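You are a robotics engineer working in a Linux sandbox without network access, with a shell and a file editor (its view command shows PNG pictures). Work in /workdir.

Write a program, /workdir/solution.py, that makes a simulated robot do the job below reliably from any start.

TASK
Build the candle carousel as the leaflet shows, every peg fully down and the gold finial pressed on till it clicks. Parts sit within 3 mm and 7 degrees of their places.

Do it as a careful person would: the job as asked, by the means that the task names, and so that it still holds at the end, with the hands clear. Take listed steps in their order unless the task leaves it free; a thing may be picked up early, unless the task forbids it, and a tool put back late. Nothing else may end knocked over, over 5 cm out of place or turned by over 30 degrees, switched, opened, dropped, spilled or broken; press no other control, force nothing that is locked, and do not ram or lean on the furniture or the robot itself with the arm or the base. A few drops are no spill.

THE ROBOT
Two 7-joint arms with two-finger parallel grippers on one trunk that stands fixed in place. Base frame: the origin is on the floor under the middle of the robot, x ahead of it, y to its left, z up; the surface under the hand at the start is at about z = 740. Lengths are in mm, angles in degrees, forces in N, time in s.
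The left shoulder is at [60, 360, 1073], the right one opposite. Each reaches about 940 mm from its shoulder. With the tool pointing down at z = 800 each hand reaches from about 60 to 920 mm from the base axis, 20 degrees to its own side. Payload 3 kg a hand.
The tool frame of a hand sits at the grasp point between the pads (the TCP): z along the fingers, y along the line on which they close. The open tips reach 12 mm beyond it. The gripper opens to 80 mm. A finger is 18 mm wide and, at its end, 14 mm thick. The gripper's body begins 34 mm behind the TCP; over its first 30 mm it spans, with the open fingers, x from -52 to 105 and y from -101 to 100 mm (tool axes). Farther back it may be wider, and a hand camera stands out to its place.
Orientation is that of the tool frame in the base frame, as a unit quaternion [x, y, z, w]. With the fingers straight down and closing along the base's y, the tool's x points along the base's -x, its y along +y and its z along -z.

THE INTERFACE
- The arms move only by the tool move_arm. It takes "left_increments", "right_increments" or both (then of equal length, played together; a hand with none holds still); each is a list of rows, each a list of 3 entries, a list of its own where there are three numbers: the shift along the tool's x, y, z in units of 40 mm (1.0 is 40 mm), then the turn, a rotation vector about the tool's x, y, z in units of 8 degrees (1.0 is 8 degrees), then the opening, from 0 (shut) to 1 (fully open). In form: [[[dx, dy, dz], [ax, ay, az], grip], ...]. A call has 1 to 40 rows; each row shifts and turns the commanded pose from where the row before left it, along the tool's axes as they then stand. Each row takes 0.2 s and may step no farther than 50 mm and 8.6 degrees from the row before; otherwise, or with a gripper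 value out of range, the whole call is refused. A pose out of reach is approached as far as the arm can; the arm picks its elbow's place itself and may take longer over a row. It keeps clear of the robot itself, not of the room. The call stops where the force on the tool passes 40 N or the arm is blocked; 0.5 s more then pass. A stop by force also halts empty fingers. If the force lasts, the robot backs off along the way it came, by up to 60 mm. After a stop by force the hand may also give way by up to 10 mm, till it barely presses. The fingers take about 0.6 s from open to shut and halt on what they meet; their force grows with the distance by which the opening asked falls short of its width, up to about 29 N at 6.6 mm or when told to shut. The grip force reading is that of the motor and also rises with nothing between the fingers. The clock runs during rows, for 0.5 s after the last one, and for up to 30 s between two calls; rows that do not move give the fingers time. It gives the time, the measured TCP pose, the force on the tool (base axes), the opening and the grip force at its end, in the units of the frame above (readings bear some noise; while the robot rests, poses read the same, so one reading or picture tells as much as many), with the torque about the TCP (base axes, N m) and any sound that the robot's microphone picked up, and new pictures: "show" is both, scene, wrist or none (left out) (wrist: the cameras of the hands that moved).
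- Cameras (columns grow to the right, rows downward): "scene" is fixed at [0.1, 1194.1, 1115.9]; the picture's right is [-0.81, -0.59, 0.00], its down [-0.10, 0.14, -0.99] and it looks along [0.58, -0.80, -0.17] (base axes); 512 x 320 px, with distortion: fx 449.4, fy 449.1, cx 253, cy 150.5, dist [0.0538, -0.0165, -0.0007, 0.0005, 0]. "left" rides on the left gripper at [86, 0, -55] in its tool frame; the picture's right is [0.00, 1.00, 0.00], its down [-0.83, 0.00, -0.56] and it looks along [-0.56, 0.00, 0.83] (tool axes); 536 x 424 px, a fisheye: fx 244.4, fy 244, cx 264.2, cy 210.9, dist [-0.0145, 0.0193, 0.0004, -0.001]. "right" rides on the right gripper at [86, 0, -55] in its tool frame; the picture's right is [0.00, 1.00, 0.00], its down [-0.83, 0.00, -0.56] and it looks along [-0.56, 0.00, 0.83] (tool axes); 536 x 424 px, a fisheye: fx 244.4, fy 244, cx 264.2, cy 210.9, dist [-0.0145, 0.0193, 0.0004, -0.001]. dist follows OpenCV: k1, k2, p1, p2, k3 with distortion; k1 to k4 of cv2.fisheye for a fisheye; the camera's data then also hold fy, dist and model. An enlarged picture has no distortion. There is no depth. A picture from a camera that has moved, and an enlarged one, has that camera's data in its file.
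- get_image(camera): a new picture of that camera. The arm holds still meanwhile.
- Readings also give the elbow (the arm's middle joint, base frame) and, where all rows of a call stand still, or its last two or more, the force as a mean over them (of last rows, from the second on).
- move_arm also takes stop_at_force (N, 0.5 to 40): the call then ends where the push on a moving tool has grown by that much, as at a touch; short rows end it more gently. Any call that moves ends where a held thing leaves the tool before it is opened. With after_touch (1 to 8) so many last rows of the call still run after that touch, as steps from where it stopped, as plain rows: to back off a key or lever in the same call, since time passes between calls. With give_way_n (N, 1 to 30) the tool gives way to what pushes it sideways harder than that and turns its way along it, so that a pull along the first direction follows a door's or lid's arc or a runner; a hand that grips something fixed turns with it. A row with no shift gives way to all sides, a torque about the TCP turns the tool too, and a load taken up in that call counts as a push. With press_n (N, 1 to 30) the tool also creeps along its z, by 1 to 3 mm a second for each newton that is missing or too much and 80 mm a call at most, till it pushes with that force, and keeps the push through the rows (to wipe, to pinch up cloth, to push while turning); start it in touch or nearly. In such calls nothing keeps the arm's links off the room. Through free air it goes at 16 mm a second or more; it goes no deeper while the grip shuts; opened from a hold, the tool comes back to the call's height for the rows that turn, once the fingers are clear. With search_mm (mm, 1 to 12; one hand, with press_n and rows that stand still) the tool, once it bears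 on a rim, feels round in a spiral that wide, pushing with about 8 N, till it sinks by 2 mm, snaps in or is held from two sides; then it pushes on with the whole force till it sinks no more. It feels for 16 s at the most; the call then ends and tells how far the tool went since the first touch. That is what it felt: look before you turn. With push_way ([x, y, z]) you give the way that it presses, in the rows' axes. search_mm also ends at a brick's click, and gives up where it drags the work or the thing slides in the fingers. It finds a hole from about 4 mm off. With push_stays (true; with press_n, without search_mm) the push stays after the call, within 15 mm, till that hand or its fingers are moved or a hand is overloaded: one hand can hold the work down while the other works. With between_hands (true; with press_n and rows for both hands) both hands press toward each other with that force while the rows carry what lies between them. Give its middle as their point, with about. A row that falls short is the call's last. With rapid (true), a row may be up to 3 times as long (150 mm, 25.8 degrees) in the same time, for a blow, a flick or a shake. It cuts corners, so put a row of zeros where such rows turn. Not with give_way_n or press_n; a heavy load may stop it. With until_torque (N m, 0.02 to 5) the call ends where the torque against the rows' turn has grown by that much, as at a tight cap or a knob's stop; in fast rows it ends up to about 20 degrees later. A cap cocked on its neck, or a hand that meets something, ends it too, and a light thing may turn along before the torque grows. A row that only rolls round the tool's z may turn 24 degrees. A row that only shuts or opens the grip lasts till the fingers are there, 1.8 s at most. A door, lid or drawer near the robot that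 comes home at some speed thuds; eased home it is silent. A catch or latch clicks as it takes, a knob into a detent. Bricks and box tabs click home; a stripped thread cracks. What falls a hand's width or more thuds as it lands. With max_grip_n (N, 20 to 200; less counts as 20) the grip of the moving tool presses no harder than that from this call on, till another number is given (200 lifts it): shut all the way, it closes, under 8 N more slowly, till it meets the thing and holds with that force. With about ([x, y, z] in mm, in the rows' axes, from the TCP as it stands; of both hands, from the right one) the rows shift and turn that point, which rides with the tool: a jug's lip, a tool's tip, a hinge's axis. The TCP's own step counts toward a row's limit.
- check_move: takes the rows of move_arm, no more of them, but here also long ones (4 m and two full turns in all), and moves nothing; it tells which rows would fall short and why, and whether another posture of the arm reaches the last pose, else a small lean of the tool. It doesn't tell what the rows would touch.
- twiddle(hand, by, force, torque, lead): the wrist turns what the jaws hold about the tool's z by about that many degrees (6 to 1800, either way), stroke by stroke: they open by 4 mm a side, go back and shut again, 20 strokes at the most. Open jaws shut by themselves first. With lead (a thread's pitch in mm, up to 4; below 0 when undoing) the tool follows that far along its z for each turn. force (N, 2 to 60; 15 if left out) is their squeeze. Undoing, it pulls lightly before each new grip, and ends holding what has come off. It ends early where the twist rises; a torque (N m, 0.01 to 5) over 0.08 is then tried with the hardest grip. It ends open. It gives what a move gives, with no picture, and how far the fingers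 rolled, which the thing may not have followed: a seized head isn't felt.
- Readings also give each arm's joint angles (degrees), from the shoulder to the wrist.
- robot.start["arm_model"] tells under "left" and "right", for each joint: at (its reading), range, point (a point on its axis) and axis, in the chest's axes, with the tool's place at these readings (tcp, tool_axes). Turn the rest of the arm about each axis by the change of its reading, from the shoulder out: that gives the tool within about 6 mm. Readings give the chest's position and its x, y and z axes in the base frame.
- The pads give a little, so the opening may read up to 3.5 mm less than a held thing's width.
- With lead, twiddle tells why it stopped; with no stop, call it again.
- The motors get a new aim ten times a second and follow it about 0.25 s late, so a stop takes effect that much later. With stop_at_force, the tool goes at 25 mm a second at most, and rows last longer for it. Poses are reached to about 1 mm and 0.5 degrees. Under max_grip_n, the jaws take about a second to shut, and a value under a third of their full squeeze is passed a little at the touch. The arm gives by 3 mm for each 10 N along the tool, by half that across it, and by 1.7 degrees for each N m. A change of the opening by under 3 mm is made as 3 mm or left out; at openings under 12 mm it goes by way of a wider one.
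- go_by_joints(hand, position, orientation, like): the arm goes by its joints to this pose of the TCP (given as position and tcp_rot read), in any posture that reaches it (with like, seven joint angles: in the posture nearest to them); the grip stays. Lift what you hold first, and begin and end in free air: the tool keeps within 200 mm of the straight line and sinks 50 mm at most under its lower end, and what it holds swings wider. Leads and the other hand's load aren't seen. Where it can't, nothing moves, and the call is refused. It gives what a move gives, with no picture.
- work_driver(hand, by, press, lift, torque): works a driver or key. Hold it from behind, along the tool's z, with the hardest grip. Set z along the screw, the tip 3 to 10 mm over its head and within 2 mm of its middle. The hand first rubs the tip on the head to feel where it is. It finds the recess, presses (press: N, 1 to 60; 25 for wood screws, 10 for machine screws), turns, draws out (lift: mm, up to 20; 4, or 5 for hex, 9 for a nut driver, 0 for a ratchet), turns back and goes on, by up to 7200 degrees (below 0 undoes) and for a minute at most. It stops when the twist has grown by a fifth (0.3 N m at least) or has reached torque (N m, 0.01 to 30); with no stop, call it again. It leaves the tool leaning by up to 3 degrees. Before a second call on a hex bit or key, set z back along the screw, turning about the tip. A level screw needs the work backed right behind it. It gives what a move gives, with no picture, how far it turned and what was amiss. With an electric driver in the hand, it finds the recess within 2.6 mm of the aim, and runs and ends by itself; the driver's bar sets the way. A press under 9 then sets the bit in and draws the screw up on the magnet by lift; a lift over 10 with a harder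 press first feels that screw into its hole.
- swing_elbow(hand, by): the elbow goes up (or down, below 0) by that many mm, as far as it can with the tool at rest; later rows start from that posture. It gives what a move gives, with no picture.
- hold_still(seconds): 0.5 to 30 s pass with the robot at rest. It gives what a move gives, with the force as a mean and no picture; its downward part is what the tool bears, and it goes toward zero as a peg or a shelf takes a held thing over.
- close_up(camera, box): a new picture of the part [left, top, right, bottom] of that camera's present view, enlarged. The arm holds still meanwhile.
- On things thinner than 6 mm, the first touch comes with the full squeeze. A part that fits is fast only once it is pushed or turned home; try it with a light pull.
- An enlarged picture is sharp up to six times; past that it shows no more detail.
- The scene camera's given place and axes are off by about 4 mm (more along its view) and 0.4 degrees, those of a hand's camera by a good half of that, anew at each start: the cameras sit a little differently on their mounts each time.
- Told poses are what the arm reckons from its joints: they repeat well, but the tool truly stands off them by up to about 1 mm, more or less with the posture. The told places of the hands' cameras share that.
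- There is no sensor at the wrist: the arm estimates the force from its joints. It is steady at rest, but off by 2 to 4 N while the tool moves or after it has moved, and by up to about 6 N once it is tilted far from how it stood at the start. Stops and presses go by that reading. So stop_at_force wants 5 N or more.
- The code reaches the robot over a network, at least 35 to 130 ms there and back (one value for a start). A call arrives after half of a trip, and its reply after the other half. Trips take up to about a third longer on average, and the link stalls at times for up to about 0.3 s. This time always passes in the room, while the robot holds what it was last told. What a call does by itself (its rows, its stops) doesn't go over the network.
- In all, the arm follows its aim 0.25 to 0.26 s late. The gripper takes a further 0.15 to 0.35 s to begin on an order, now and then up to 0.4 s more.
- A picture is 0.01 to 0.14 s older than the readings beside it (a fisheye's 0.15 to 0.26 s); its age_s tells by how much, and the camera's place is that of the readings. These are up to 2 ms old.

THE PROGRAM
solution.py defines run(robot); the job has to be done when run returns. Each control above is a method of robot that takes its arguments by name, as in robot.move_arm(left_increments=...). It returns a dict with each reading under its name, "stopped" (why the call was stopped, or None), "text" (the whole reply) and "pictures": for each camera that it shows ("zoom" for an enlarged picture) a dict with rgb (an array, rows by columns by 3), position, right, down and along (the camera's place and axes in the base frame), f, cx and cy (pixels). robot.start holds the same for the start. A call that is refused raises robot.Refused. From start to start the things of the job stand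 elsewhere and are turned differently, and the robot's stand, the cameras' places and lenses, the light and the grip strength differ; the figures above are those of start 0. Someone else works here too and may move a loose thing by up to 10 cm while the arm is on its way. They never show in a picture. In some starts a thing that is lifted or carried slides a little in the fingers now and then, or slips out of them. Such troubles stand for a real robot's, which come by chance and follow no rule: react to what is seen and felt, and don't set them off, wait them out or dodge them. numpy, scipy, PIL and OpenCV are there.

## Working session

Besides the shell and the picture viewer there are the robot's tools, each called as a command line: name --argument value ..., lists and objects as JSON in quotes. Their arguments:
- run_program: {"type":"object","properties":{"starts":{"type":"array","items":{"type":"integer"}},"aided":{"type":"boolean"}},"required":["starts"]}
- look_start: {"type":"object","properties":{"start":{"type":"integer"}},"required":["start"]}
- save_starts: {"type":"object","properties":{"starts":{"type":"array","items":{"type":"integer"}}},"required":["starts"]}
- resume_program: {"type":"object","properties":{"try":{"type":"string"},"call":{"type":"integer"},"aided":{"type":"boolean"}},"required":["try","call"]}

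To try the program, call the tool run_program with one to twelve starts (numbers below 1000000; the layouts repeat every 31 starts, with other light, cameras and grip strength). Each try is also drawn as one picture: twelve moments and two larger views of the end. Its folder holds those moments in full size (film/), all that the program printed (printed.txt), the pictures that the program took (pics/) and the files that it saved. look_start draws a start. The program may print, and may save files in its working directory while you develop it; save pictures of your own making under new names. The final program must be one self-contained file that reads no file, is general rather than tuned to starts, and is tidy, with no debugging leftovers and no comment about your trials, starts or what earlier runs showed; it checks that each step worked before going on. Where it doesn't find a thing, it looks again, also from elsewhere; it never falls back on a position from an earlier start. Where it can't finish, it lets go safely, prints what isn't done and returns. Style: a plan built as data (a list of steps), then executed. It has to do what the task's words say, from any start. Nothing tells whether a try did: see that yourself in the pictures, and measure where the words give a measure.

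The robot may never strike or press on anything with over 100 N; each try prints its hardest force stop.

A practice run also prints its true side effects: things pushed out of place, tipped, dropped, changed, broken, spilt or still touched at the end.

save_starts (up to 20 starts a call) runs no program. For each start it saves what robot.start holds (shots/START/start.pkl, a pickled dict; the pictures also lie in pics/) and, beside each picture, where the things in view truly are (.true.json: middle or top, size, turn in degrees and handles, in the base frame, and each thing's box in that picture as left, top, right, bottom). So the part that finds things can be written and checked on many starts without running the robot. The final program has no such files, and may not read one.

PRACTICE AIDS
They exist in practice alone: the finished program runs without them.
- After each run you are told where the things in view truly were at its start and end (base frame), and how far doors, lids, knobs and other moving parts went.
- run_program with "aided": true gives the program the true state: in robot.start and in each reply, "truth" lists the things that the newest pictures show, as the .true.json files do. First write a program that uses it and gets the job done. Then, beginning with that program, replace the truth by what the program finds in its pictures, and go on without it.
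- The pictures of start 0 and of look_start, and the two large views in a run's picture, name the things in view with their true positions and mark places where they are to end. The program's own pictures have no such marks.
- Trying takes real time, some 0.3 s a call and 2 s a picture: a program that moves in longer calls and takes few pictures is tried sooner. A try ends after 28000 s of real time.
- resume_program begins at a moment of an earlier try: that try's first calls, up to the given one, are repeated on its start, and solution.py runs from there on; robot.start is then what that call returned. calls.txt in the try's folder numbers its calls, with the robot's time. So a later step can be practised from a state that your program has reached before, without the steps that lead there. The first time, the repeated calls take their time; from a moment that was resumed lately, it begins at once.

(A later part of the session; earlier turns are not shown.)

```bash
cd /workdir && wc -l src/* dev/*.py && cat dev/build.sh
```

```text
   111 src/a_geometry.py
   164 src/b_shapes.py
    78 src/c_parts.py
   232 src/d_vision.py
    42 src/e_hand.py
   195 src/f_arm.py
    67 src/g_kinds.py
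   196 src/h_scene.py
   104 src/i_grips.py
   262 src/j_plan.py
   133 src/k_work.py
   318 src/l_build.py
    62 dev/ba.py
    61 dev/base.py
    47 dev/data.py
    94 dev/dbg.py
    60 dev/e1.py
    19 dev/e2.py
    31 dev/e3.py
    26 dev/e4.py
    13 dev/lay.py
    21 dev/lib.py
     5 dev/m1.py
    11 dev/m10.py
    26 dev/m11.py
    28 dev/m2.py
    14 dev/m3.py
    40 dev/m4.py
    29 dev/m5.py
    33 dev/m6.py
    27 dev/m7.py
    14 dev/m8.py
    25 dev/m9.py
    18 dev/mont.py
    26 dev/ortho.py
     9 dev/resume.py
    21 dev/show.py
    35 dev/t_find.py
    14 dev/t_ik.py
    38 dev/t_plan.py
    25 dev/t_why.py
    30 dev/x1.py
  2804 total
#!/bin/bash
# usage: build.sh [extra files]  -> solution.py ; FINAL=1 strips the #DEV lines
cd /workdir
if [ -n "$FINAL" ]; then cat src/[a-y]_*.py | grep -v '#DEV$' > solution.py; else cat src/[a-y]_*.py "$@" > solution.py; fi
python3 -c "import ast;ast.parse(open('solution.py').read())" && wc -l solution.py
```

```bash
cd /workdir && cat src/a_geometry.py src/b_shapes.py src/c_parts.py
```

```text
"""Builds the candle carousel: finds each part with the hand cameras, plans a grasp, sets it in and checks it."""
from copy import copy
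from dataclasses import dataclass
from functools import cache, cached_property
from itertools import product as combinations

import cv2
import numpy as np
from numpy.linalg import inv, norm
from scipy.optimize import linear_sum_assignment
from scipy.spatial import ConvexHull, cKDTree
from scipy.spatial.transform import Rotation

# ---------------------------------------------------------------- geometry (stacks of 4 x 4 poses; mm, degrees)

UP = np.array([0.0, 0.0, 1.0])


def pose(rot=np.eye(3), at=(0, 0, 0)):
    T = np.zeros(np.broadcast_shapes(np.shape(rot)[:-2], np.shape(at)[:-1]) + (4, 4))
    T[..., :3, :3], T[..., :3, 3], T[..., 3, 3] = rot, at, 1
    return T


def shift(x=0.0, y=0.0, z=0.0):
    return pose(at=np.stack(np.broadcast_arrays(x, y, z), -1))


def spin(vector, about=(0, 0, 0)):
    """The turn by a rotation vector about a point."""
    vector, about = np.radians(vector), np.asarray(about, float)
    R = Rotation.from_rotvec(vector.reshape(-1, 3)).as_matrix().reshape(vector.shape + (3,))
    return pose(R, about - (R @ about[..., None])[..., 0])


def turn(axis, degrees):
    return spin(np.multiply.outer(degrees, np.eye(3)['xyz'.index(axis)]))


def raised(T, height):
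    return shift(z=height) @ T


def product(*stacks):
    """Every way of chaining one pose from each stack."""
    T = np.eye(4)[None]
    for stack in stacks:
        T = (T[:, None] @ np.reshape(stack, (1, -1, 4, 4))).reshape(-1, 4, 4)
    return T


def carry(T, points):
    points = np.asarray(points, float)
    return points @ np.swapaxes(T[..., :3, :3], -1, -2) + (T[..., :3, 3] if points.ndim == 1 else T[..., None, :3, 3])


def unit(v):
    return v / np.maximum(norm(v, axis=-1, keepdims=True), 1e-9)


def angle(a, b):
    return np.degrees(np.arccos(np.clip(np.sum(unit(a) * unit(b), -1), -1, 1)))


def rotation_of(T):
    vectors = Rotation.from_matrix(T[..., :3, :3].reshape(-1, 3, 3)).as_rotvec()
    return np.degrees(vectors).reshape(T.shape[:-2] + (3,))


def swing(a, b):
    """The smallest rotation vector that takes direction a to direction b."""
    return unit(np.cross(a, b)) * angle(a, b)[..., None]


def apart(A, B):
    """The distance and the angle between poses."""
    between = inv(A) @ B
    return norm(between[..., :3, 3], axis=-1), norm(rotation_of(between), axis=-1)


def heading(T):
    return np.degrees(np.arctan2(T[..., 1, 0], T[..., 0, 0]))


def wrap(degrees, period=360):
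    return (degrees + period / 2) % period - period / 2


def ring(radius, count, start=0.0):
    a = np.radians(start) + np.arange(count) * 2 * np.pi / count
    return radius * np.stack([np.cos(a), np.sin(a)], 1)


def round_about(count, start=0.0):
    return turn('z', start + np.arange(count) * 360 / count)


def corners(x, y, z):
    return np.array([(a, b, c) for a in x for b in y for c in z], float)


def round_of(points, radius):
    """The corners of a cube round each point."""
    return (np.reshape(points, (-1, 1, 3)) + corners(*[(-radius, radius)] * 3)).reshape(-1, 3)


def prism(outline, z0, z1):
    return np.array([(x, y, z) for z in (z0, z1) for x, y in outline], float)


SAME, DOWN = pose(), turn('y', 180)


# ---------------------------------------------------------------- models of the parts

WOOD, RED, GREEN, GOLD, WHITE, BLACK, STEEL, BLUE = range(8)
FACES = 18
NOTHING = np.zeros((0, FACES, 4))


def planes_of(points):
    """The faces of a convex solid as FACES rows of [normal, offset], negative inside."""
    planes = ConvexHull(points).equations
    planes = planes[np.unique(planes.round(4) + 0.0, axis=0, return_index=True)[1]]
    return planes[np.arange(FACES) % len(planes)]


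def place_planes(T, solids):
    return solids @ inv(T)


def depths(solids, points):
    """For each solid, about how far each point is outside it; negative inside."""
    return (solids[..., :3] @ points.T + solids[..., 3:]).max(1)


def hidden(points, eye, solids):
    """Which of the points some solid hides from the eye."""
    if not len(points) or not len(solids):
        return np.zeros(len(points), bool)
    at_eye = (solids[..., :3] @ eye + solids[..., 3] + 0.12).astype(np.float32)[..., None]
    rate = solids[..., :3].astype(np.float32) @ (points - eye).T.astype(np.float32)
    rate[np.abs(rate) < 1e-6] = 1e-6
    t = -at_eye / rate
    enter = np.where(rate < 0, t, 0).max(1)
    leave = np.where(rate > 0, t, 1).min(1)
    return (enter < leave).any(0)


class Shape:
    """A thing as convex solids, with points along its edges, its round sides and over its skin."""

    def __init__(self, step=1.5):
        self.step = step
        self.solids = NOTHING
        self.edges = np.zeros((0, 13))    # point, tangent, two face normals, shows from any side
        self.sides = np.zeros((0, 5))     # axis x and y, height, radius, slope
        self.skin = np.zeros((0, 7))      # point, normal, ink

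    def add(self, name, *columns):
        count = len(columns[0])
        columns = [np.broadcast_to(c, (count, np.shape(c)[-1] if np.ndim(c) else 1)) for c in columns]
        setattr(self, name, np.vstack([getattr(self, name), np.hstack(columns)]))

    def spaced(self, length, step):
        count = max(1, round(length / step))
        return ((np.arange(count) + 0.5) / count)[:, None]

    def circle(self, at, r, z, n1, n2, shows):
        way = ring(1, max(14, round(2 * np.pi * r / self.step)))
        zero = np.zeros((len(way), 1))
        normals = [np.hstack([way * n[0], zero + n[1]]) for n in (n1, n2)]
        self.add('edges', np.hstack([at + way * r, zero + z]), np.hstack([way[:, ::-1] * (-1, 1), zero]),
                 *normals, shows)

    def lathe(self, profile, at=(0, 0)):
        """A turned body from rows of (radius, height, ink of the stretch above), bottom first."""
        rows = [(0, *profile[0][1:])] + list(profile) + [(0, *profile[-1][1:])]
        last = None
        for (r0, z0, ink), (r1, z1, _) in zip(rows, rows[1:]):
            n = unit(np.array([z1 - z0, r0 - r1], float))
            if last:
                self.circle(at, r0, z0, last[0], n, float(last[1] != ink or last[0] @ n < 0.6))
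            last = n, ink
            for t in self.spaced(np.hypot(r1 - r0, z1 - z0), 2 * self.step)[:, 0]:
                r, z = r0 + t * (r1 - r0), z0 + t * (z1 - z0)
                way = ring(1, max(6, round(np.pi * r / self.step)))
                zero = np.zeros((len(way), 1))
                self.add('skin', np.hstack([at + way * r, zero + z]), np.hstack([way * n[0], zero + n[1]]), ink)
            if z1 > z0:
                t = self.spaced(z1 - z0, self.step)
                self.add('sides', t * 0 + at, z0 + t * (z1 - z0), r0 + t * (r1 - r0), (r0 - r1) / (z1 - z0))
                points = np.vstack([prism(at + ring(r, 16), z, z)[:16] for r, z in ((r0, z0), (r1, z1))])
                self.solids = np.concatenate([self.solids, [planes_of(points)]])
        return self

    def bore(self, at, r, z, up=1):
        """The mouth of a round hole in a face."""
        self.circle(at, r, z, (0, up), (0, up), 1.0)
        self.skin = self.skin[norm(self.skin[:, :3] - (*at, z), axis=1) > r + 0.5]
        return self

    def wire(self, a, b):
        a, b = np.array(a, float), np.array(b, float)
        self.add('edges', a + self.spaced(norm(b - a), self.step) * (b - a), unit(b - a), -UP, (1, 0, 0), 1.0)

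    def slot(self, outline):
        """The mouth of a many-sided hole in a top face."""
        for a, b in zip(outline, np.roll(outline, 1, 0)):
            self.add('edges', a + self.spaced(norm(b - a), self.step) * (b - a), unit(b - a), UP, UP, 1.0)
        self.skin = self.skin[norm(self.skin[:, :3] - outline.mean(0), axis=1) > 5]

    def block(self, points, ink, flank=None):
        """A convex body; flank is the ink of its upright faces."""
        hull = ConvexHull(points)
        normals = hull.equations[:, :3]
        for i, face in enumerate(hull.simplices):
            for k, j in enumerate(hull.neighbors[i]):
                a, b = points[np.delete(face, k)]
                bend = normals[i] @ normals[j]
                if i < j and bend < 0.9999:
                    t = self.spaced(norm(b - a), self.step)
                    self.add('edges', a + t * (b - a), unit(b - a), normals[i], normals[j], float(bend < 0.6))
        planes = planes_of(points)
        for plane in np.unique(planes, axis=0):
            n, on = plane[:3], points[np.abs(points @ plane[:3] + plane[3]) < 1e-3]
            u = unit(on[norm(on - on[0], axis=1).argsort()[1]] - on[0])
            axes = np.array([u, np.cross(n, u)])
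            flat = (on - on[0]) @ axes.T
            a, b = [lo + self.spaced(hi - lo, 2 * self.step) * (hi - lo) for lo, hi in zip(flat.min(0), flat.max(0))]
            grid = on[0] + (a[:, None] * axes[0] + b[None] * axes[1]).reshape(-1, 3)
            grid = grid[(grid @ planes[:, :3].T + planes[:, 3]).max(1) < 1e-3]
            self.add('skin', grid, n, ink if flank is None or abs(n[2]) > 0.5 else flank)
        self.solids = np.concatenate([self.solids, [planes]])
        return self

    def box(self, x, y, half_x, half_y, z0, z1, ink):
        return self.block(corners((x - half_x, x + half_x), (y - half_y, y + half_y), (z0, z1)), ink)

    def include(self, other, T):
        """Adds another shape, upright at T."""
        R, edges, skin = T[:3, :3].T, other.edges, other.skin
        self.add('edges', carry(T, edges[:, :3]), *[edges[:, k:k + 3] @ R for k in (3, 6, 9)], edges[:, 12:])
        self.add('skin', carry(T, skin[:, :3]), skin[:, 3:6] @ R, skin[:, 6:])
        self.add('sides', carry(T, other.sides[:, :3]), other.sides[:, 3:])
        self.solids = np.concatenate([self.solids, place_planes(T, other.solids)])

    @cached_property
    def middle(self):
        return self.skin[:, :3].mean(0)

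    def inside(self, points):
        return (depths(self.solids, points) < -0.01).any(0)

    def joined(self):
        """Drops the edges and the skin that lie in the joints between blocks."""
        point, step = self.edges[:, :3], 0.2 * (self.edges[:, 6:9] - self.edges[:, 9:12])
        self.edges = self.edges[~(self.inside(point + step) | self.inside(point - step))]
        self.skin = self.skin[~self.inside(self.skin[:, :3] + 0.2 * self.skin[:, 3:6])]
        return self

    def outline(self, eye):
        """Points and tangents of the edges that show from the eye (own axes)."""
        e = self.edges
        sight = unit(eye - e[:, :3])
        a, b = np.sum(sight * e[:, 6:9], 1), np.sum(sight * e[:, 9:12], 1)
        rows = [e[((a * b < 0) | (e[:, 12] > 0)) & (np.maximum(a, b) > 0.05), :6]]
        x, y, z, r, slope = self.sides.T
        reach = (r - slope * (eye[2] - z)) / np.maximum(np.hypot(eye[0] - x, eye[1] - y), 1e-6)
        for side in (-1, 1):
            a = np.arctan2(eye[1] - y, eye[0] - x) + side * np.arccos(np.clip(reach, -1, 1))
            c, s = np.cos(a), np.sin(a)
            row = np.stack([x + r * c, y + r * s, z, -slope * c, -slope * s, z * 0 + 1], 1)
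            rows.append(row[np.abs(reach) < 0.95])
        return np.vstack(rows)


def plinth_shape():
    shape = Shape(2).lathe([(94.3, 0, RED), (94.3, 3, RED), (92, 6, RED), (92, 20, WOOD)]).bore((0, 0), 3.1, 20)
    for hole, cup in zip(ring(68, 3), ring(74, 3, 60)):
        shape.bore(hole, 4.1, 20).lathe([(10.5, 20, GOLD), (10.5, 33, GOLD)], cup).bore(cup, 6.55, 33)
    return shape


def turntable_shape():
    shape = Shape(1.5).lathe([(2, 0, STEEL), (3, 2, STEEL), (3, 12, GOLD), (8, 12, GOLD), (8, 14, GREEN),
                              (46, 14, GREEN), (46, 25, GREEN), (6, 25, WOOD), (6, 80.5, WOOD), (3, 85.5, STEEL),
                              (3, 138, STEEL), (1.8, 140, STEEL)])
    for hole in ring(30, 3, 60):
        shape.bore(hole, 3.1, 25).bore(hole, 3.1, 14, -1)
    return shape


def snowman_shape():
    return Shape(1).lathe([(2, 0, WOOD), (3, 2, WOOD), (3, 10, WHITE), (8, 10, WHITE), (11.4, 15, WHITE),
                           (11.4, 25.2, WHITE), (7.9, 31.7, RED), (9.4, 31.7, RED), (9.4, 35.1, RED),
                           (7.8, 35.1, WHITE), (8.7, 39, WHITE), (8.5, 45, WHITE), (6.6, 48.4, BLACK),
                           (9.7, 48.4, BLACK), (9.7, 50.3, BLACK), (6, 50.3, BLACK), (5.2, 60, BLACK)])


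def pillar_shape():
    return Shape(1.2).lathe([(2.2, 0, WOOD), (4, 3, WOOD), (4, 12, RED), (8.4, 12, RED), (8.4, 24, RED), (5.8, 28, RED),
                             (8.4, 41.5, RED), (8.4, 62.5, RED), (5.8, 76, RED), (8.4, 80, RED), (8.4, 92, RED),
                             (4, 92, WOOD), (4, 101, WOOD), (2.2, 104, WOOD)])


def candle_shape():
    return Shape(1).lathe([(5.1, 0, WHITE), (6.3, 2, WHITE), (6.3, 52.7, WHITE), (2.3, 58.2, WHITE)])


def canopy_shape():
    shape = Shape(1.5)
    arm = np.vstack([ring(12.5, 16, -90)[:9] + (68, 0), [(7.217, 12.5), (-0.01, 0), (7.217, -12.5)]])
    for T in round_about(3):
        shape.block(carry(T, prism(arm, 0, 8)), WOOD, RED)
    shape.joined()
    for hole, r in [((0, 0), 3.55)] + [(hole, 4.45) for hole in ring(68, 3)]:
        shape.bore(hole, r, 8).bore(hole, r, 0, -1)
    return shape


def hub_shape():
    shape = Shape(1).lathe([(28, 0, RED), (28, 24, RED), (3, 24, WOOD), (3, 31, WOOD), (2, 33, WOOD)])
    for T in round_about(6):
        shape.slot(carry(T, [(13.9, -2.6, 24), (24.1, -2.6, 24), (24.1, 2.6, 24), (13.9, 2.6, 24)]))
    return shape.bore((0, 0), 3.1, 0, -1)


def finial_shape():
    return Shape(1).lathe([(7.7, 0, GOLD), (7.7, 10.6, GOLD), (4.7, 14.9, GOLD), (10, 20.7, GOLD), (9.9, 29.7, GOLD),
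                           (0.4, 42.2, GOLD)]).bore((0, 0), 3, 0, -1)


def vane_shape():
    blade = [(x, side * y) for x, y in ((33, 5.8), (98.5, 18.5), (105, 10.1)) for side in (1, -1)]
    shape = Shape(1.2).box(17.75, 0, 22.75, 4.45, 0, 10, WOOD).box(0, 0, 5, 2.45, -12, 0.01, WOOD)
    return shape.block(carry(shift(z=4.7) @ turn('x', 30), prism(blade, -1.1, 1.1)), WOOD).joined()


def left_tray_shape():
    shape = Shape(2).box(0, 0, 149.7, 129.7, 0, 8, WOOD).box(-60, 90, 68, 13, 8, 21, WOOD)
    return shape.box(-105, -35, 13, 68, 8, 19.5, WOOD).box(85, 66, 23, 23, 8, 21, WOOD)


def right_tray_shape():
    shape = Shape(2).box(0, 0, 149.7, 129.7, 0, 8, WOOD).box(-65, -60, 63, 13, 8, 22, WOOD)
    for x in range(-125, 126, 50):
        shape.box(x, 110, 9, 10.5, 8, 22, WOOD).box(x, 73, 4, 2.3, 8, 21, WOOD)
    return shape


def leaflet_shape():
    return Shape(2).block(carry(shift(z=4.5) @ turn('y', 28.5), corners((0, 4), (-210, 210), (0, 298))), WHITE)
```

```bash
cd /workdir && cat src/d_vision.py src/e_hand.py src/f_arm.py
```

```text
# ---------------------------------------------------------------- pictures

MOUNT = shift(85.7, 0, -55) @ turn('y', -34.15) @ turn('z', 90)
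OPPONENT = np.array([[1 / 3, 1 / 3, 1 / 3], [1.5, -1.5, 0], [0, -1.5, 1.5]], np.float32)


WAYS = 8
# For each ink the range of log brightness over its surroundings, of log red / green and of log blue / green.
INKS = {WOOD: ((-2, 2), (0.02, 0.36), (-0.45, -0.14)), RED: ((-3, 2), (0.42, 3), (-0.35, 0.3)),
        GREEN: ((-3, 2), (-3, -0.15), (-0.6, -0.12)), GOLD: ((-3, 2), (0.08, 0.7), (-3, -0.55)),
        WHITE: ((-0.2, 3), (-0.03, 0.15), (-0.12, 0.06)), BLACK: ((-4, 0), (-0.05, 0.1), (-0.06, 0.11)),
        STEEL: ((-3, 3), (-0.15, 0.2), (-0.2, 0.15)), BLUE: ((-1, 1), (-0.26, -0.1), (0.1, 0.24))}


def sample(image, uv):
    uv = np.ascontiguousarray(uv, np.float32)
    flat = uv.reshape(-1, uv.shape[-2], 2)
    out = cv2.remap(image, flat, None, cv2.INTER_LINEAR, borderMode=cv2.BORDER_REPLICATE)
    return out.reshape(uv.shape[:-1] + image.shape[2:])


def camera_pose(picture):
    axes = np.column_stack([picture['right'], picture['down'], picture['along']])
    return pose(Rotation.from_matrix(axes).as_matrix(), picture['position'])


class View:
    """A picture with its camera's pose and the solids of the hand that took it."""

    def __init__(self, picture, T, hand=NOTHING, tool=None):
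        self.picture, self.T, self.hand, self.tool = picture, T, hand, tool
        self.eye, self.f = T[:3, 3], picture['f']
        self.size = np.array(picture['rgb'].shape[1::-1])
        self.rgb = picture['rgb'].astype(np.float32)
        self.blurred = {}

    def within(self, frame):
        """The same view, told in the axes of another frame."""
        view = copy(self)
        view.T, view.hand = inv(frame) @ self.T, place_planes(inv(frame), self.hand)
        view.eye = view.T[:3, 3]
        return view

    def project(self, points):
        p = (np.asarray(points, float) - self.eye) @ self.T[:3, :3]
        pic = self.picture
        if pic.get('model') == 'fisheye':
            r = np.hypot(p[..., 0], p[..., 1]) + 1e-9
            t = np.arctan2(r, p[..., 2])
            scale = t * (1 + sum(k * t ** (2 * i + 2) for i, k in enumerate(pic['dist']))) / r
        else:
            scale = 1 / np.maximum(p[..., 2], 1e-3)
        return p[..., :2] * scale[..., None] * (pic['f'], pic.get('fy', pic['f'])) + (pic['cx'], pic['cy'])

    def holds(self, uv, margin=3):
        return ((uv > margin) & (uv < self.size - 1 - margin)).all(-1)

    def scale(self, point):
        """Pixels to the millimetre at a point."""
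        return self.f / max((point - self.eye) @ self.T[:3, 2], 0.5 * norm(point - self.eye))

    def level(self, blur):
        blur = round(2 * np.log2(max(blur, 0.7))) / 2
        if blur not in self.blurred:
            self.blurred[blur] = cv2.GaussianBlur(cv2.transform(self.rgb, OPPONENT), (0, 0), 2 ** blur)
        return self.blurred[blur]

    @cached_property
    def colour(self):
        r, g, b = cv2.split(np.log(cv2.GaussianBlur(self.rgb, (0, 0), 1) + 10))
        light = (r + g + b) / 3
        return light - cv2.blur(light, (161, 161)), r - g, b - g

    @cached_property
    def paint(self):
        """For each ink, how well each pixel matches it."""
        def match(ranges):
            off = [(c - np.clip(c, *r)) / s for c, r, s in zip(self.colour, ranges, (0.25, 0.05, 0.05))]
            return np.exp(-0.5 * sum(o * o for o in off))
        return np.stack([match(INKS[ink]) for ink in sorted(INKS)])

    @cached_property
    def gaps(self):
        """For each direction, how far each pixel is from an edge that runs that way."""
        image = self.level(1)
        slopes = np.stack([cv2.Sobel(image, -1, *d) * np.float32([1, 0.5, 0.5]) for d in ((1, 0), (0, 1))])
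        grain = cv2.medianBlur(np.uint8(np.minimum(5 * norm(slopes, axis=0).max(2), 255)), 41) / 5
        dx, dy = 100 * slopes / np.maximum(0.08 * (image[..., 0] + 20), 2.2 * grain)[..., None]
        edge = cv2.Canny(dx.astype(np.int16), dy.astype(np.int16), 100, 180, L2gradient=True) > 0
        way = np.arctan2(2 * (dx * dy).sum(2), (dx * dx - dy * dy).sum(2)) / (2 * np.pi) * WAYS
        masks = [np.uint8(~edge | (np.abs(wrap(way - k, WAYS)) > 0.9)) for k in range(WAYS)]
        return np.stack([cv2.distanceTransform(mask, cv2.DIST_L2, 3) for mask in masks])

    def look_up(self, maps, layers, points):
        u, v = np.moveaxis(np.clip(self.project(points) + 0.5, 0, self.size - 1).astype(int), -1, 0)
        return maps[layers, v, u]

    def visible(self, points, solids):
        keep = self.holds(self.project(points))
        keep[keep] = ~hidden(points[keep], self.eye, np.concatenate([solids, self.hand]))
        return keep


def mosaic(wide, tiles, centre, half, pitch):
    """A picture straight down from the wide view's place, pieced together from it and its enlarged tiles."""
    count, f = int(2 * half / pitch), (wide.eye[2] - centre[2]) / pitch
    cx, cy = (wide.eye[:2] - centre[:2]) * (1, -1) / pitch + count / 2
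    u, v = np.meshgrid(np.arange(count), np.arange(count))
    points = np.stack([wide.eye[0] + (u - cx) * pitch, wide.eye[1] - (v - cy) * pitch, u * 0 + centre[2]], -1)
    coarse = sample(wide.rgb, wide.project(points))
    rgb, total = coarse * 1e-3, np.full((count, count, 1), 1e-3)
    for tile in tiles:
        uv = tile.project(points)
        weight = np.clip(np.minimum(uv - 2, tile.size - 3 - uv).min(-1, keepdims=True) / 30, 0, 1)
        patch = sample(tile.rgb, uv) * weight
        rgb, total = rgb + patch * (coarse * weight).sum((0, 1)) / (patch.sum((0, 1)) + 1), total + weight
    return View({'rgb': rgb / total, 'f': f, 'cx': cx, 'cy': cy}, pose(at=wide.eye) @ turn('x', 180), wide.hand)


def trace(view, rows, reach):
    """Looks across each model edge for the picture's edge: its place, normal, offset and strength."""
    uv = view.project(rows[:, :3])
    along = unit(view.project(rows[:, :3] + 0.1 * rows[:, 3:6]) - uv)
    across = along[:, ::-1] * (-1, 1)
    step = max(0.7, reach / 5)
    s = np.arange(-12, 13) * step
    grid = uv[:, None] + s[None, :, None] * across[:, None]
    image = view.level(0.7 * step)
    lines = [sample(image, grid + k * 1.5 * step * along[:, None]) for k in (-1, 0, 1)]
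    mean = sum(lines) / 3
    change = norm(mean[:, 2:] - mean[:, :-2], axis=2)
    slant = norm(lines[2] - lines[0], axis=2)[:, 1:-1] / 1.5
    left, mid, right = change[:, :-2], change[:, 1:-1], change[:, 2:]
    clean = np.maximum(mid - slant[:, 1:-1], 0) * (mid >= left) * (mid > right) / (mean[:, 2:-2, 0] + 20)
    strength = clean ** 2 / (clean ** 2 + 0.06 ** 2)
    offset = s[2:-2] + step * 0.5 * (left - right) / np.minimum(left - 2 * mid + right, -1e-6) * (clean > 0)
    best = (strength * np.exp(-0.5 * (offset / reach) ** 2)).argmax(1)
    pick = np.arange(len(uv)), best
    return uv + offset[pick][:, None] * across, across, offset[pick], strength[pick]


def placed(rows, T, count):
    """At most so many of the rows of point, directions and ink, moved by T."""
    rows = rows[np.linspace(0, len(rows) - 1, min(count, len(rows))).astype(int)]
    return np.hstack([carry(T, rows[:, :3]), rows[:, 3:6] @ T[:3, :3].T, rows[:, -1:]])


def edges_in(view, shape, T, solids, count=900):
    """The model's edge points that the view can see."""
    rows = placed(shape.outline(carry(inv(T), view.eye)), T, count)
    return rows[view.visible(rows[:, :3], np.concatenate([place_planes(T, shape.solids), solids]))]


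def rate(shape, poses, views, reach, solids=NOTHING, count=100):
    """How well the pictures bear out each of some poses that lie near the first one, from 0 to 1."""
    T, moves = poses[0], poses @ inv(poses[0])
    edge, paint, edge_count, paint_count = np.zeros(len(poses)), np.zeros(len(poses)), 0, 0
    for view in views:
        rows = edges_in(view, shape, T, solids, count)
        if len(rows) < 3:
            continue
        along = view.project(rows[:, :3] + 0.1 * rows[:, 3:6]) - view.project(rows[:, :3])
        ways = np.round(np.arctan2(along[:, 0], -along[:, 1]) / np.pi * WAYS).astype(int) % WAYS
        gaps = view.look_up(view.gaps, ways, carry(moves, rows[:, :3])) / max(reach * view.scale(rows[0, :3]), 1)
        edge, edge_count = edge + (1 / (1 + gaps * gaps)).sum(1), edge_count + len(rows)
        facing = np.sum(shape.skin[:, 3:6] * unit(carry(inv(T), view.eye) - shape.skin[:, :3]), 1) > 0.3
        rows = placed(shape.skin[facing], T, count // 2)
        rows = rows[view.visible(rows[:, :3], np.concatenate([place_planes(T, shape.solids), solids]))]
        paint = paint + view.look_up(view.paint, rows[:, 6].astype(int), carry(moves, rows[:, :3])).sum(1)
        paint_count += len(rows)
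    return edge / (edge_count + 0.1 * count) * (0.2 + 0.8 * paint / (paint_count + 1))


def polish(shape, T, views, spreads, slack, solids=NOTHING):
    """A random search round T in ever smaller spreads (mm); slack caps its steps (mm, degrees)."""
    random = np.random.default_rng(0)
    for spread in spreads:
        arms = carry(T, shape.skin[::5, :3]) - carry(T, shape.middle)
        inertia, axes = np.linalg.eigh(np.eye(3) * np.sum(arms * arms) - arms.T @ arms)
        steps = random.normal(size=(300, 6)) * spread * (np.arange(300) > 0)[:, None]
        steps[:, 3:] = steps[:, 3:] * np.minimum(np.degrees(np.sqrt(len(arms) / inertia)), 5) @ axes.T
        steps *= np.minimum(1, np.array(slack) / steps.std(0))

        def moved(step):
            return pose(at=step[..., :3]) @ spin(step[..., 3:], carry(T, shape.middle)) @ T
        score = rate(shape, moved(steps), views, 0.6 * spread, solids, 160)
        T = moved(steps[np.argsort(-score)[:5]].mean(0))
    return T


def fit(shape, T, views, reaches, slack, solids=NOTHING, expected=None, middle=None):
    """The pose near T at which the model's edges lie on the pictures' edges.

    slack (mm, degrees) is how far it is likely to be from the expected pose, turning about its middle.
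    """
    start, middle = T if expected is None else expected, shape.middle if middle is None else middle
    prior = np.diag(1 / np.array(slack, float) ** 2)
    for reach in reaches:
        matches = []
        for view in views:
            rows = edges_in(view, shape, T, solids)
            if len(rows) > 5:
                scale = view.scale(carry(T, middle))
                spot, across, _, strength = trace(view, rows, max(reach * scale, 1.0))
                matches.append((view, carry(inv(T), rows[:, :3]), spot, across, strength, max(reach * scale / 2, 0.6)))
        for _ in range(3):
            pivot = carry(T, middle)
            H = prior.copy()
            pull = prior @ np.concatenate([carry(start, middle) - pivot, rotation_of(start @ inv(T))])
            for view, points, spot, across, strength, spread in matches:
                P = carry(T, points)
                uv = view.project(P)
                slope = np.sum((view.project(P + 0.01 * np.eye(3)[:, None]) - uv) * across, 2).T / 0.01
                J = np.hstack([slope, np.radians(np.cross(P - pivot, slope))])
                miss = np.sum((spot - uv) * across, 1)
                weight = strength / (1 + (miss / spread) ** 2) ** 2 / (2 * spread) ** 2
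                H += J.T @ (J * weight[:, None])
                pull += J.T @ (miss * weight)
            step = np.linalg.solve(H, pull)
            T = shift(*step[:3]) @ spin(step[3:], pivot) @ T
    return T


def locate(shape, T, views, solids, slack, wide, middle=None):
    """The score and the pose of a thing that should be within slack of T, but may have shifted by the wide slack."""
    found = []
    for start, bonus in ((T, 0.06), (polish(shape, T, views, (4, 3, 2, 1.4, 1, 0.7), wide, solids), 0)):
        P = fit(shape, start, views, (1.5, 1, 0.6, 0.4, 0.3)[not bonus:], slack, solids, middle=middle)
        found.append((rate(shape, P[None], views, 0.4, solids, 300)[0], bonus, P))
    return max(found, key=lambda row: row[0] + row[1])[::2]


# ---------------------------------------------------------------- the hand

CAMERA = Shape(4).block(np.vstack([corners((25,), (-14, 14), (-105, -80)), corners((80, 108), (-15, 15), (-80, -45))]), BLACK)


def pads_shape(width):
    """The finger pads, with those edges that the hand's own camera sees sharply."""
    shape = Shape(0.5)
    for side in (-1, 1):
        shape.box(0, side * (width / 2 + 4.5), 8.5, 3.5, -4.6, 9.1, BLACK)
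    shape.edges = shape.edges[:0]
    for ends in (((-9, 1, -5.1), (-9, 8, -5.1)), ((9, 1, 9.65), (9, 8.5, 9.65)),
                 ((9, 9.28, -4.6), (9, 9.28, 9.1)), ((-8.5, 8.24, -5.1), (8, 8.24, -5.1))):
        for side in (-1, 1):
            shape.wire(*[(x, side * (width / 2 + y), z) for x, y, z in ends])
    return shape


@cache
def hand_shape(width):
    """The hand and wrist in the tool frame, with the fingers (the first four solids) that far apart."""
    shape, w = Shape(3), width / 2
    for side in (-1, 1):
        shape.block(corners((-9, 9), (side * w, side * (w + 14.5)), (-7, 12)), BLACK)
        shape.block(np.vstack([corners((-9, 9), (side * (w + 8), side * (w + 15)), (-3,)),
                               corners((-10.5, 10.5), (side * (w + 14), side * (w + 26)), (-20, -35))]), WHITE)
    shape.step = 5
    shape.block(np.vstack([corners((-20, 20), (-101, 101), (-34,)), corners((-28, 28), (-101, 101), (-105,))]), WHITE)
    shape.box(-40, 0, 12, 17, -82, -41, BLACK).box(0, 0, 30, 88, -145, -105, WHITE)
    shape.block(prism(ring(57, 12), -270, -105), WHITE)
    return shape


@cache
def hand_points(width):
    """Points all over the hand and its camera."""
    points = np.vstack([rows[:, :3] for shape in (hand_shape(width), CAMERA) for rows in (shape.edges, shape.skin)])
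    tips = corners((-9, 0, 9), [side * (width / 2 + y) for side in (-1, 1) for y in (0, 7, 14.5)], (12,))
    grain = np.where(points[:, 2:] > -30, 3, np.where(points[:, 2:] > -110, 7, 20))
    return np.vstack([tips, points[np.unique(np.hstack([points // grain, grain]), axis=0, return_index=True)[1]]])


# ---------------------------------------------------------------- the arms

UPPER_ARM, FOREARM, WRIST_OFFSET, HAND_LENGTH = 326.6, 392.8, 88, 207
LONGEST = 714    # the distance from shoulder to wrist that is not to be passed


class Trouble(Exception):
    """A step did not go as it should."""


def across(v, axis):
    return v - axis * np.sum(v * axis, -1, keepdims=True)


class Arm:
    """One arm: its reach, its moves, its fingers and its camera."""

    def __init__(self, robot, side):
        self.robot, self.side, self.reading = robot, side, robot.start
        self.sign = 1 if side == 'left' else -1
        chest = pose(np.transpose(robot.start['chest axes']), robot.start['chest position'])
        self.shoulder = carry(chest, robot.start['arm_model'][side]['point'][0])
        self.lens, self.mount, self.opening = robot.start['pictures'][side], MOUNT, self.width()
        self.aim = self.told()               # the pose that the arm has last been told to hold
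        self.load, self.hold = None, None    # the thing in the fingers, and the grip on it
        self.trying, self.failures = None, []    # the pose that it is working toward, and those that came to nothing
        self.heard = ''

    def read(self, name):
        return np.array(self.reading[f'{self.side}_{name}'], float)

    def told(self):
        return pose(Rotation.from_quat(self.read('tcp_rot')).as_matrix(), self.read('position'))

    def width(self):
        return float(self.read('width'))

    # Reach

    def wrist(self, T):
        """With the elbow up: the place of the wrist, and the way from there along the forearm."""
        z = T[..., :3, 2]
        back = T[..., :3, 3] - HAND_LENGTH * z
        forearm = self.shoulder - back
        for _ in range(3):
            inward = self.shoulder - back - WRIST_OFFSET * unit(across(forearm, z))
            span = norm(inward, axis=-1, keepdims=True)
            rise = np.arccos(np.clip((FOREARM ** 2 + span ** 2 - UPPER_ARM ** 2) / (2 * FOREARM * span), -1, 1)) + 0.2
            forearm = np.cos(rise) * unit(inward) + np.sin(rise) * unit(across(UP, unit(inward)))
        return self.shoulder - inward, forearm

    def posture(self, T):
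        """The wrist's distance from the shoulder, its bend, and the winding of the last joint."""
        wrist, forearm = self.wrist(T)
        x, y = np.sum(forearm * T[..., :3, 0], -1), np.sum(forearm * T[..., :3, 1], -1)
        winding = wrap(np.degrees(np.arctan2(y, x)) + 45 * self.sign) - 45 * self.sign
        return norm(wrist - self.shoulder, axis=-1), angle(-forearm, T[..., :3, 2]), winding

    def strain(self, T):
        """How near the poses are to the arm's limits; infinite beyond them."""
        span, bend, winding = self.posture(T)
        nearness = np.stack([(span - LONGEST) / 50 + 1, (400 - span) / 110, (50 - bend) / 35, (bend - 115) / 35,
                             (np.abs(winding + 45 * self.sign) - 100) / 55])
        return np.where(nearness.max(0) < 1, 1.5 * np.sum(np.maximum(nearness, 0) ** 2, 0), np.inf)

    def drawn_in(self, T):
        """The poses, drawn toward the shoulder where the arm is too short for them."""
        inward = self.shoulder - self.wrist(T)[0]
        return pose(at=unit(inward) * np.maximum(norm(inward, axis=-1, keepdims=True) - LONGEST - 2, 0)) @ T

    # Moves

    def split(self, T):
        """A pose as position, lean and a yaw that is counted the way the last joint winds."""
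        lean, out = swing(-UP, T[:3, 2]), T[:3, 3] - self.shoulder
        near = np.degrees(np.arctan2(out[1], out[0])) + self.posture(T)[2]
        return np.array([*T[:3, 3], *lean, near + wrap(heading(spin(-lean) @ T @ DOWN) - near)])

    def line(self, start, end, pace=45.0):
        """Poses from start to end, a row's length apart."""
        a, b = self.split(start), self.split(end)
        if apart(start, end)[1] < 20:
            b[6] = a[6] + wrap(b[6] - a[6])
        count = int(np.ceil(max(norm((b - a)[:3]) / pace, norm((b - a)[3:]) / min(pace, 7.5), 1)))
        v = a + (b - a) * np.linspace(0, 1, count + 1)[1:, None]
        return pose(at=v[:, :3]) @ spin(v[:, 3:6]) @ turn('z', v[:, 6]) @ DOWN

    def path(self, stops, pace=45.0):
        return np.concatenate([self.line(a, b, pace) for a, b in zip([self.aim, *stops], stops)])

    def rows(self, path):
        steps = inv(np.concatenate([[self.aim], path[:-1]])) @ path
        grip = float(np.clip(self.opening / 80, 0, 1))
        rows = [[(step[:3, 3] / 40).tolist(), (rotation_of(step) / 8).tolist(), grip] for step in steps]
        return {f'{self.side}_increments': rows}

    def reaches(self, *stops):
        path = self.path(stops)
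        reply = self.robot.check_move(**self.rows(path[::-1 - (len(path) - 1) // 40][::-1]))
        if 'fall short' in reply['text']: LOG.append(('   ' + reply['text'][:260], 0, stops[-1], 'reach'))  #DEV
        return 'fall short' not in reply['text']

    def note(self, reply, T):
        """Takes in the reply to a move to T; tells whether the tool got there."""
        self.reading, self.heard = reply, self.heard + str(reply.get('heard', ''))
        miss = inv(T) @ self.told()
        arrived = not reply['stopped'] and norm(miss[:3, 3]) < 5 and norm(rotation_of(miss)) < 4
        self.aim = T @ pose(at=miss[:3, 3] / 4) @ spin(rotation_of(miss) / 4) if arrived else self.told()
        if self.load and self.width() < max(0.4 * self.hold['width'], self.hold['width'] - 12):
            self.load.state, self.load.T, self.load = 'lost', self.told(), None
            raise Trouble(f'a part slipped out of the {self.side} hand')
        return arrived

    def go(self, *stops, pace=45.0, **options):
        """Moves through the poses; tells whether it got to the last one."""
        path = self.path(stops, pace)
        parts = [path[first:first + 40] for first in range(0, len(path), 40)]
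        return all(self.note(self.robot.move_arm(**self.rows(part), **options), part[-1]) for part in parts)

    def swing_to(self, T):
        """Goes to a pose by the joints, in a plain elbow-up posture; tells whether it got there."""
        out = T[:3, 3] - self.shoulder
        span, bend, winding = self.posture(T)
        like = [np.degrees(np.arctan2(out[1], out[0])), (span - 480) / 4, 0, 140 - (span - 400) / 3, 0, 180 - bend, winding]
        try:
            reply = self.robot.go_by_joints(hand=self.side, position=T[:3, 3].tolist(), like=[float(q) for q in like],
                                            orientation=Rotation.from_matrix(T[:3, :3]).as_quat().tolist())
        except self.robot.Refused:
            return False
        arrived = self.note(reply, T)
        self.aim = self.told()
        return arrived

    def lower(self, level, force, pace=2.0):
        """Goes straight down to a level, or till it bears on something with that force; gives the level it got to."""
        for _ in range(4):
            before = self.told()[2, 3]
            if self.go(raised(self.aim, level - self.aim[2, 3]), pace=pace, stop_at_force=force):
                break
            if before - self.told()[2, 3] < 0.8:
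                break
        return self.told()[2, 3]

    def fingers(self, opening):
        self.opening = opening
        self.go(self.aim)

    def points(self):
        """Points all over the hand and what it holds, in the tool's axes."""
        load = [carry(inv(self.hold['held']), self.load.kind.points[::4])] if self.load else []
        return np.vstack([hand_points(round(self.width())), *load])

    # The camera

    def seen(self, picture):
        tool = camera_pose(picture) @ inv(MOUNT)
        return View(picture, tool @ self.mount, place_planes(tool, hand_shape(round(self.width())).solids), tool)

    def view(self):
        return self.seen(self.robot.get_image(camera=self.side)['pictures'][self.side])

    def zoom(self, points):
        """An enlarged picture that takes in the points."""
        wide = View(self.lens, self.told() @ self.mount)
        uv = np.clip(wide.project(points), 0, wide.size)
        middle, half = (uv.min(0) + uv.max(0)) / 2, np.maximum(np.ptp(uv, axis=0) / 2, 30)
        box = np.clip([middle - half, middle + half + 1], 0, wide.size).astype(int).ravel().tolist()
        return self.seen(self.robot.close_up(camera=self.side, box=box)['pictures']['zoom'])

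    def station(self, centre, distance):
        """A pose from which the camera looks down on a point, past the fingers."""
        stands = pose(at=centre) @ turn('y', np.arange(15, -45, -5)) @ DOWN
        stands = stands @ shift(*(distance * np.array([0.31, 0, -0.95]) - MOUNT[:3, 3]))
        return self.drawn_in(stands[np.argmin(np.minimum(self.strain(stands), 9) + 0.07 * np.arange(len(stands)))])

    def calibrate(self):
        """Finds how the camera truly sits, from the finger pads in its picture, if they show well."""
        self.fingers(44)
        width = self.width()
        pads, view = pads_shape(width), self.zoom(carry(self.told(), corners((-14, 14), (-38, 38), (-12, 14))))
        view.hand = NOTHING
        T = polish(pads, view.tool, [view], (4, 3, 2, 1, 0.5), (4, 4, 4, 0.01, 0.01, 0.01))
        T = fit(pads, T, [view], (0.6, 0.4, 0.2, 0.15, 0.15), (4, 4, 4, 0.1, 0.1, 0.15))
        self.fingers(80)
        LOG.append(('pads', rate(pads, T[None], [view], 0.25)[0], inv(view.tool) @ T, 'calibrate'))  #DEV
        if rate(pads, T[None], [view], 0.25)[0] > 0.6:
            self.mount = inv(T) @ view.T

    def sheet(self, centre, half):
        """A sharp picture of the square of table round a point."""
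        quarters = [corners((-15 * i, half * i), (-15 * j, half * j), (0,)) for i in (-1, 1) for j in (-1, 1)]
        tiles = quarters if half > 150 else [np.vstack(quarters)]
        return mosaic(self.view(), [self.zoom(centre + tile) for tile in tiles], centre, half, 0.6)
```

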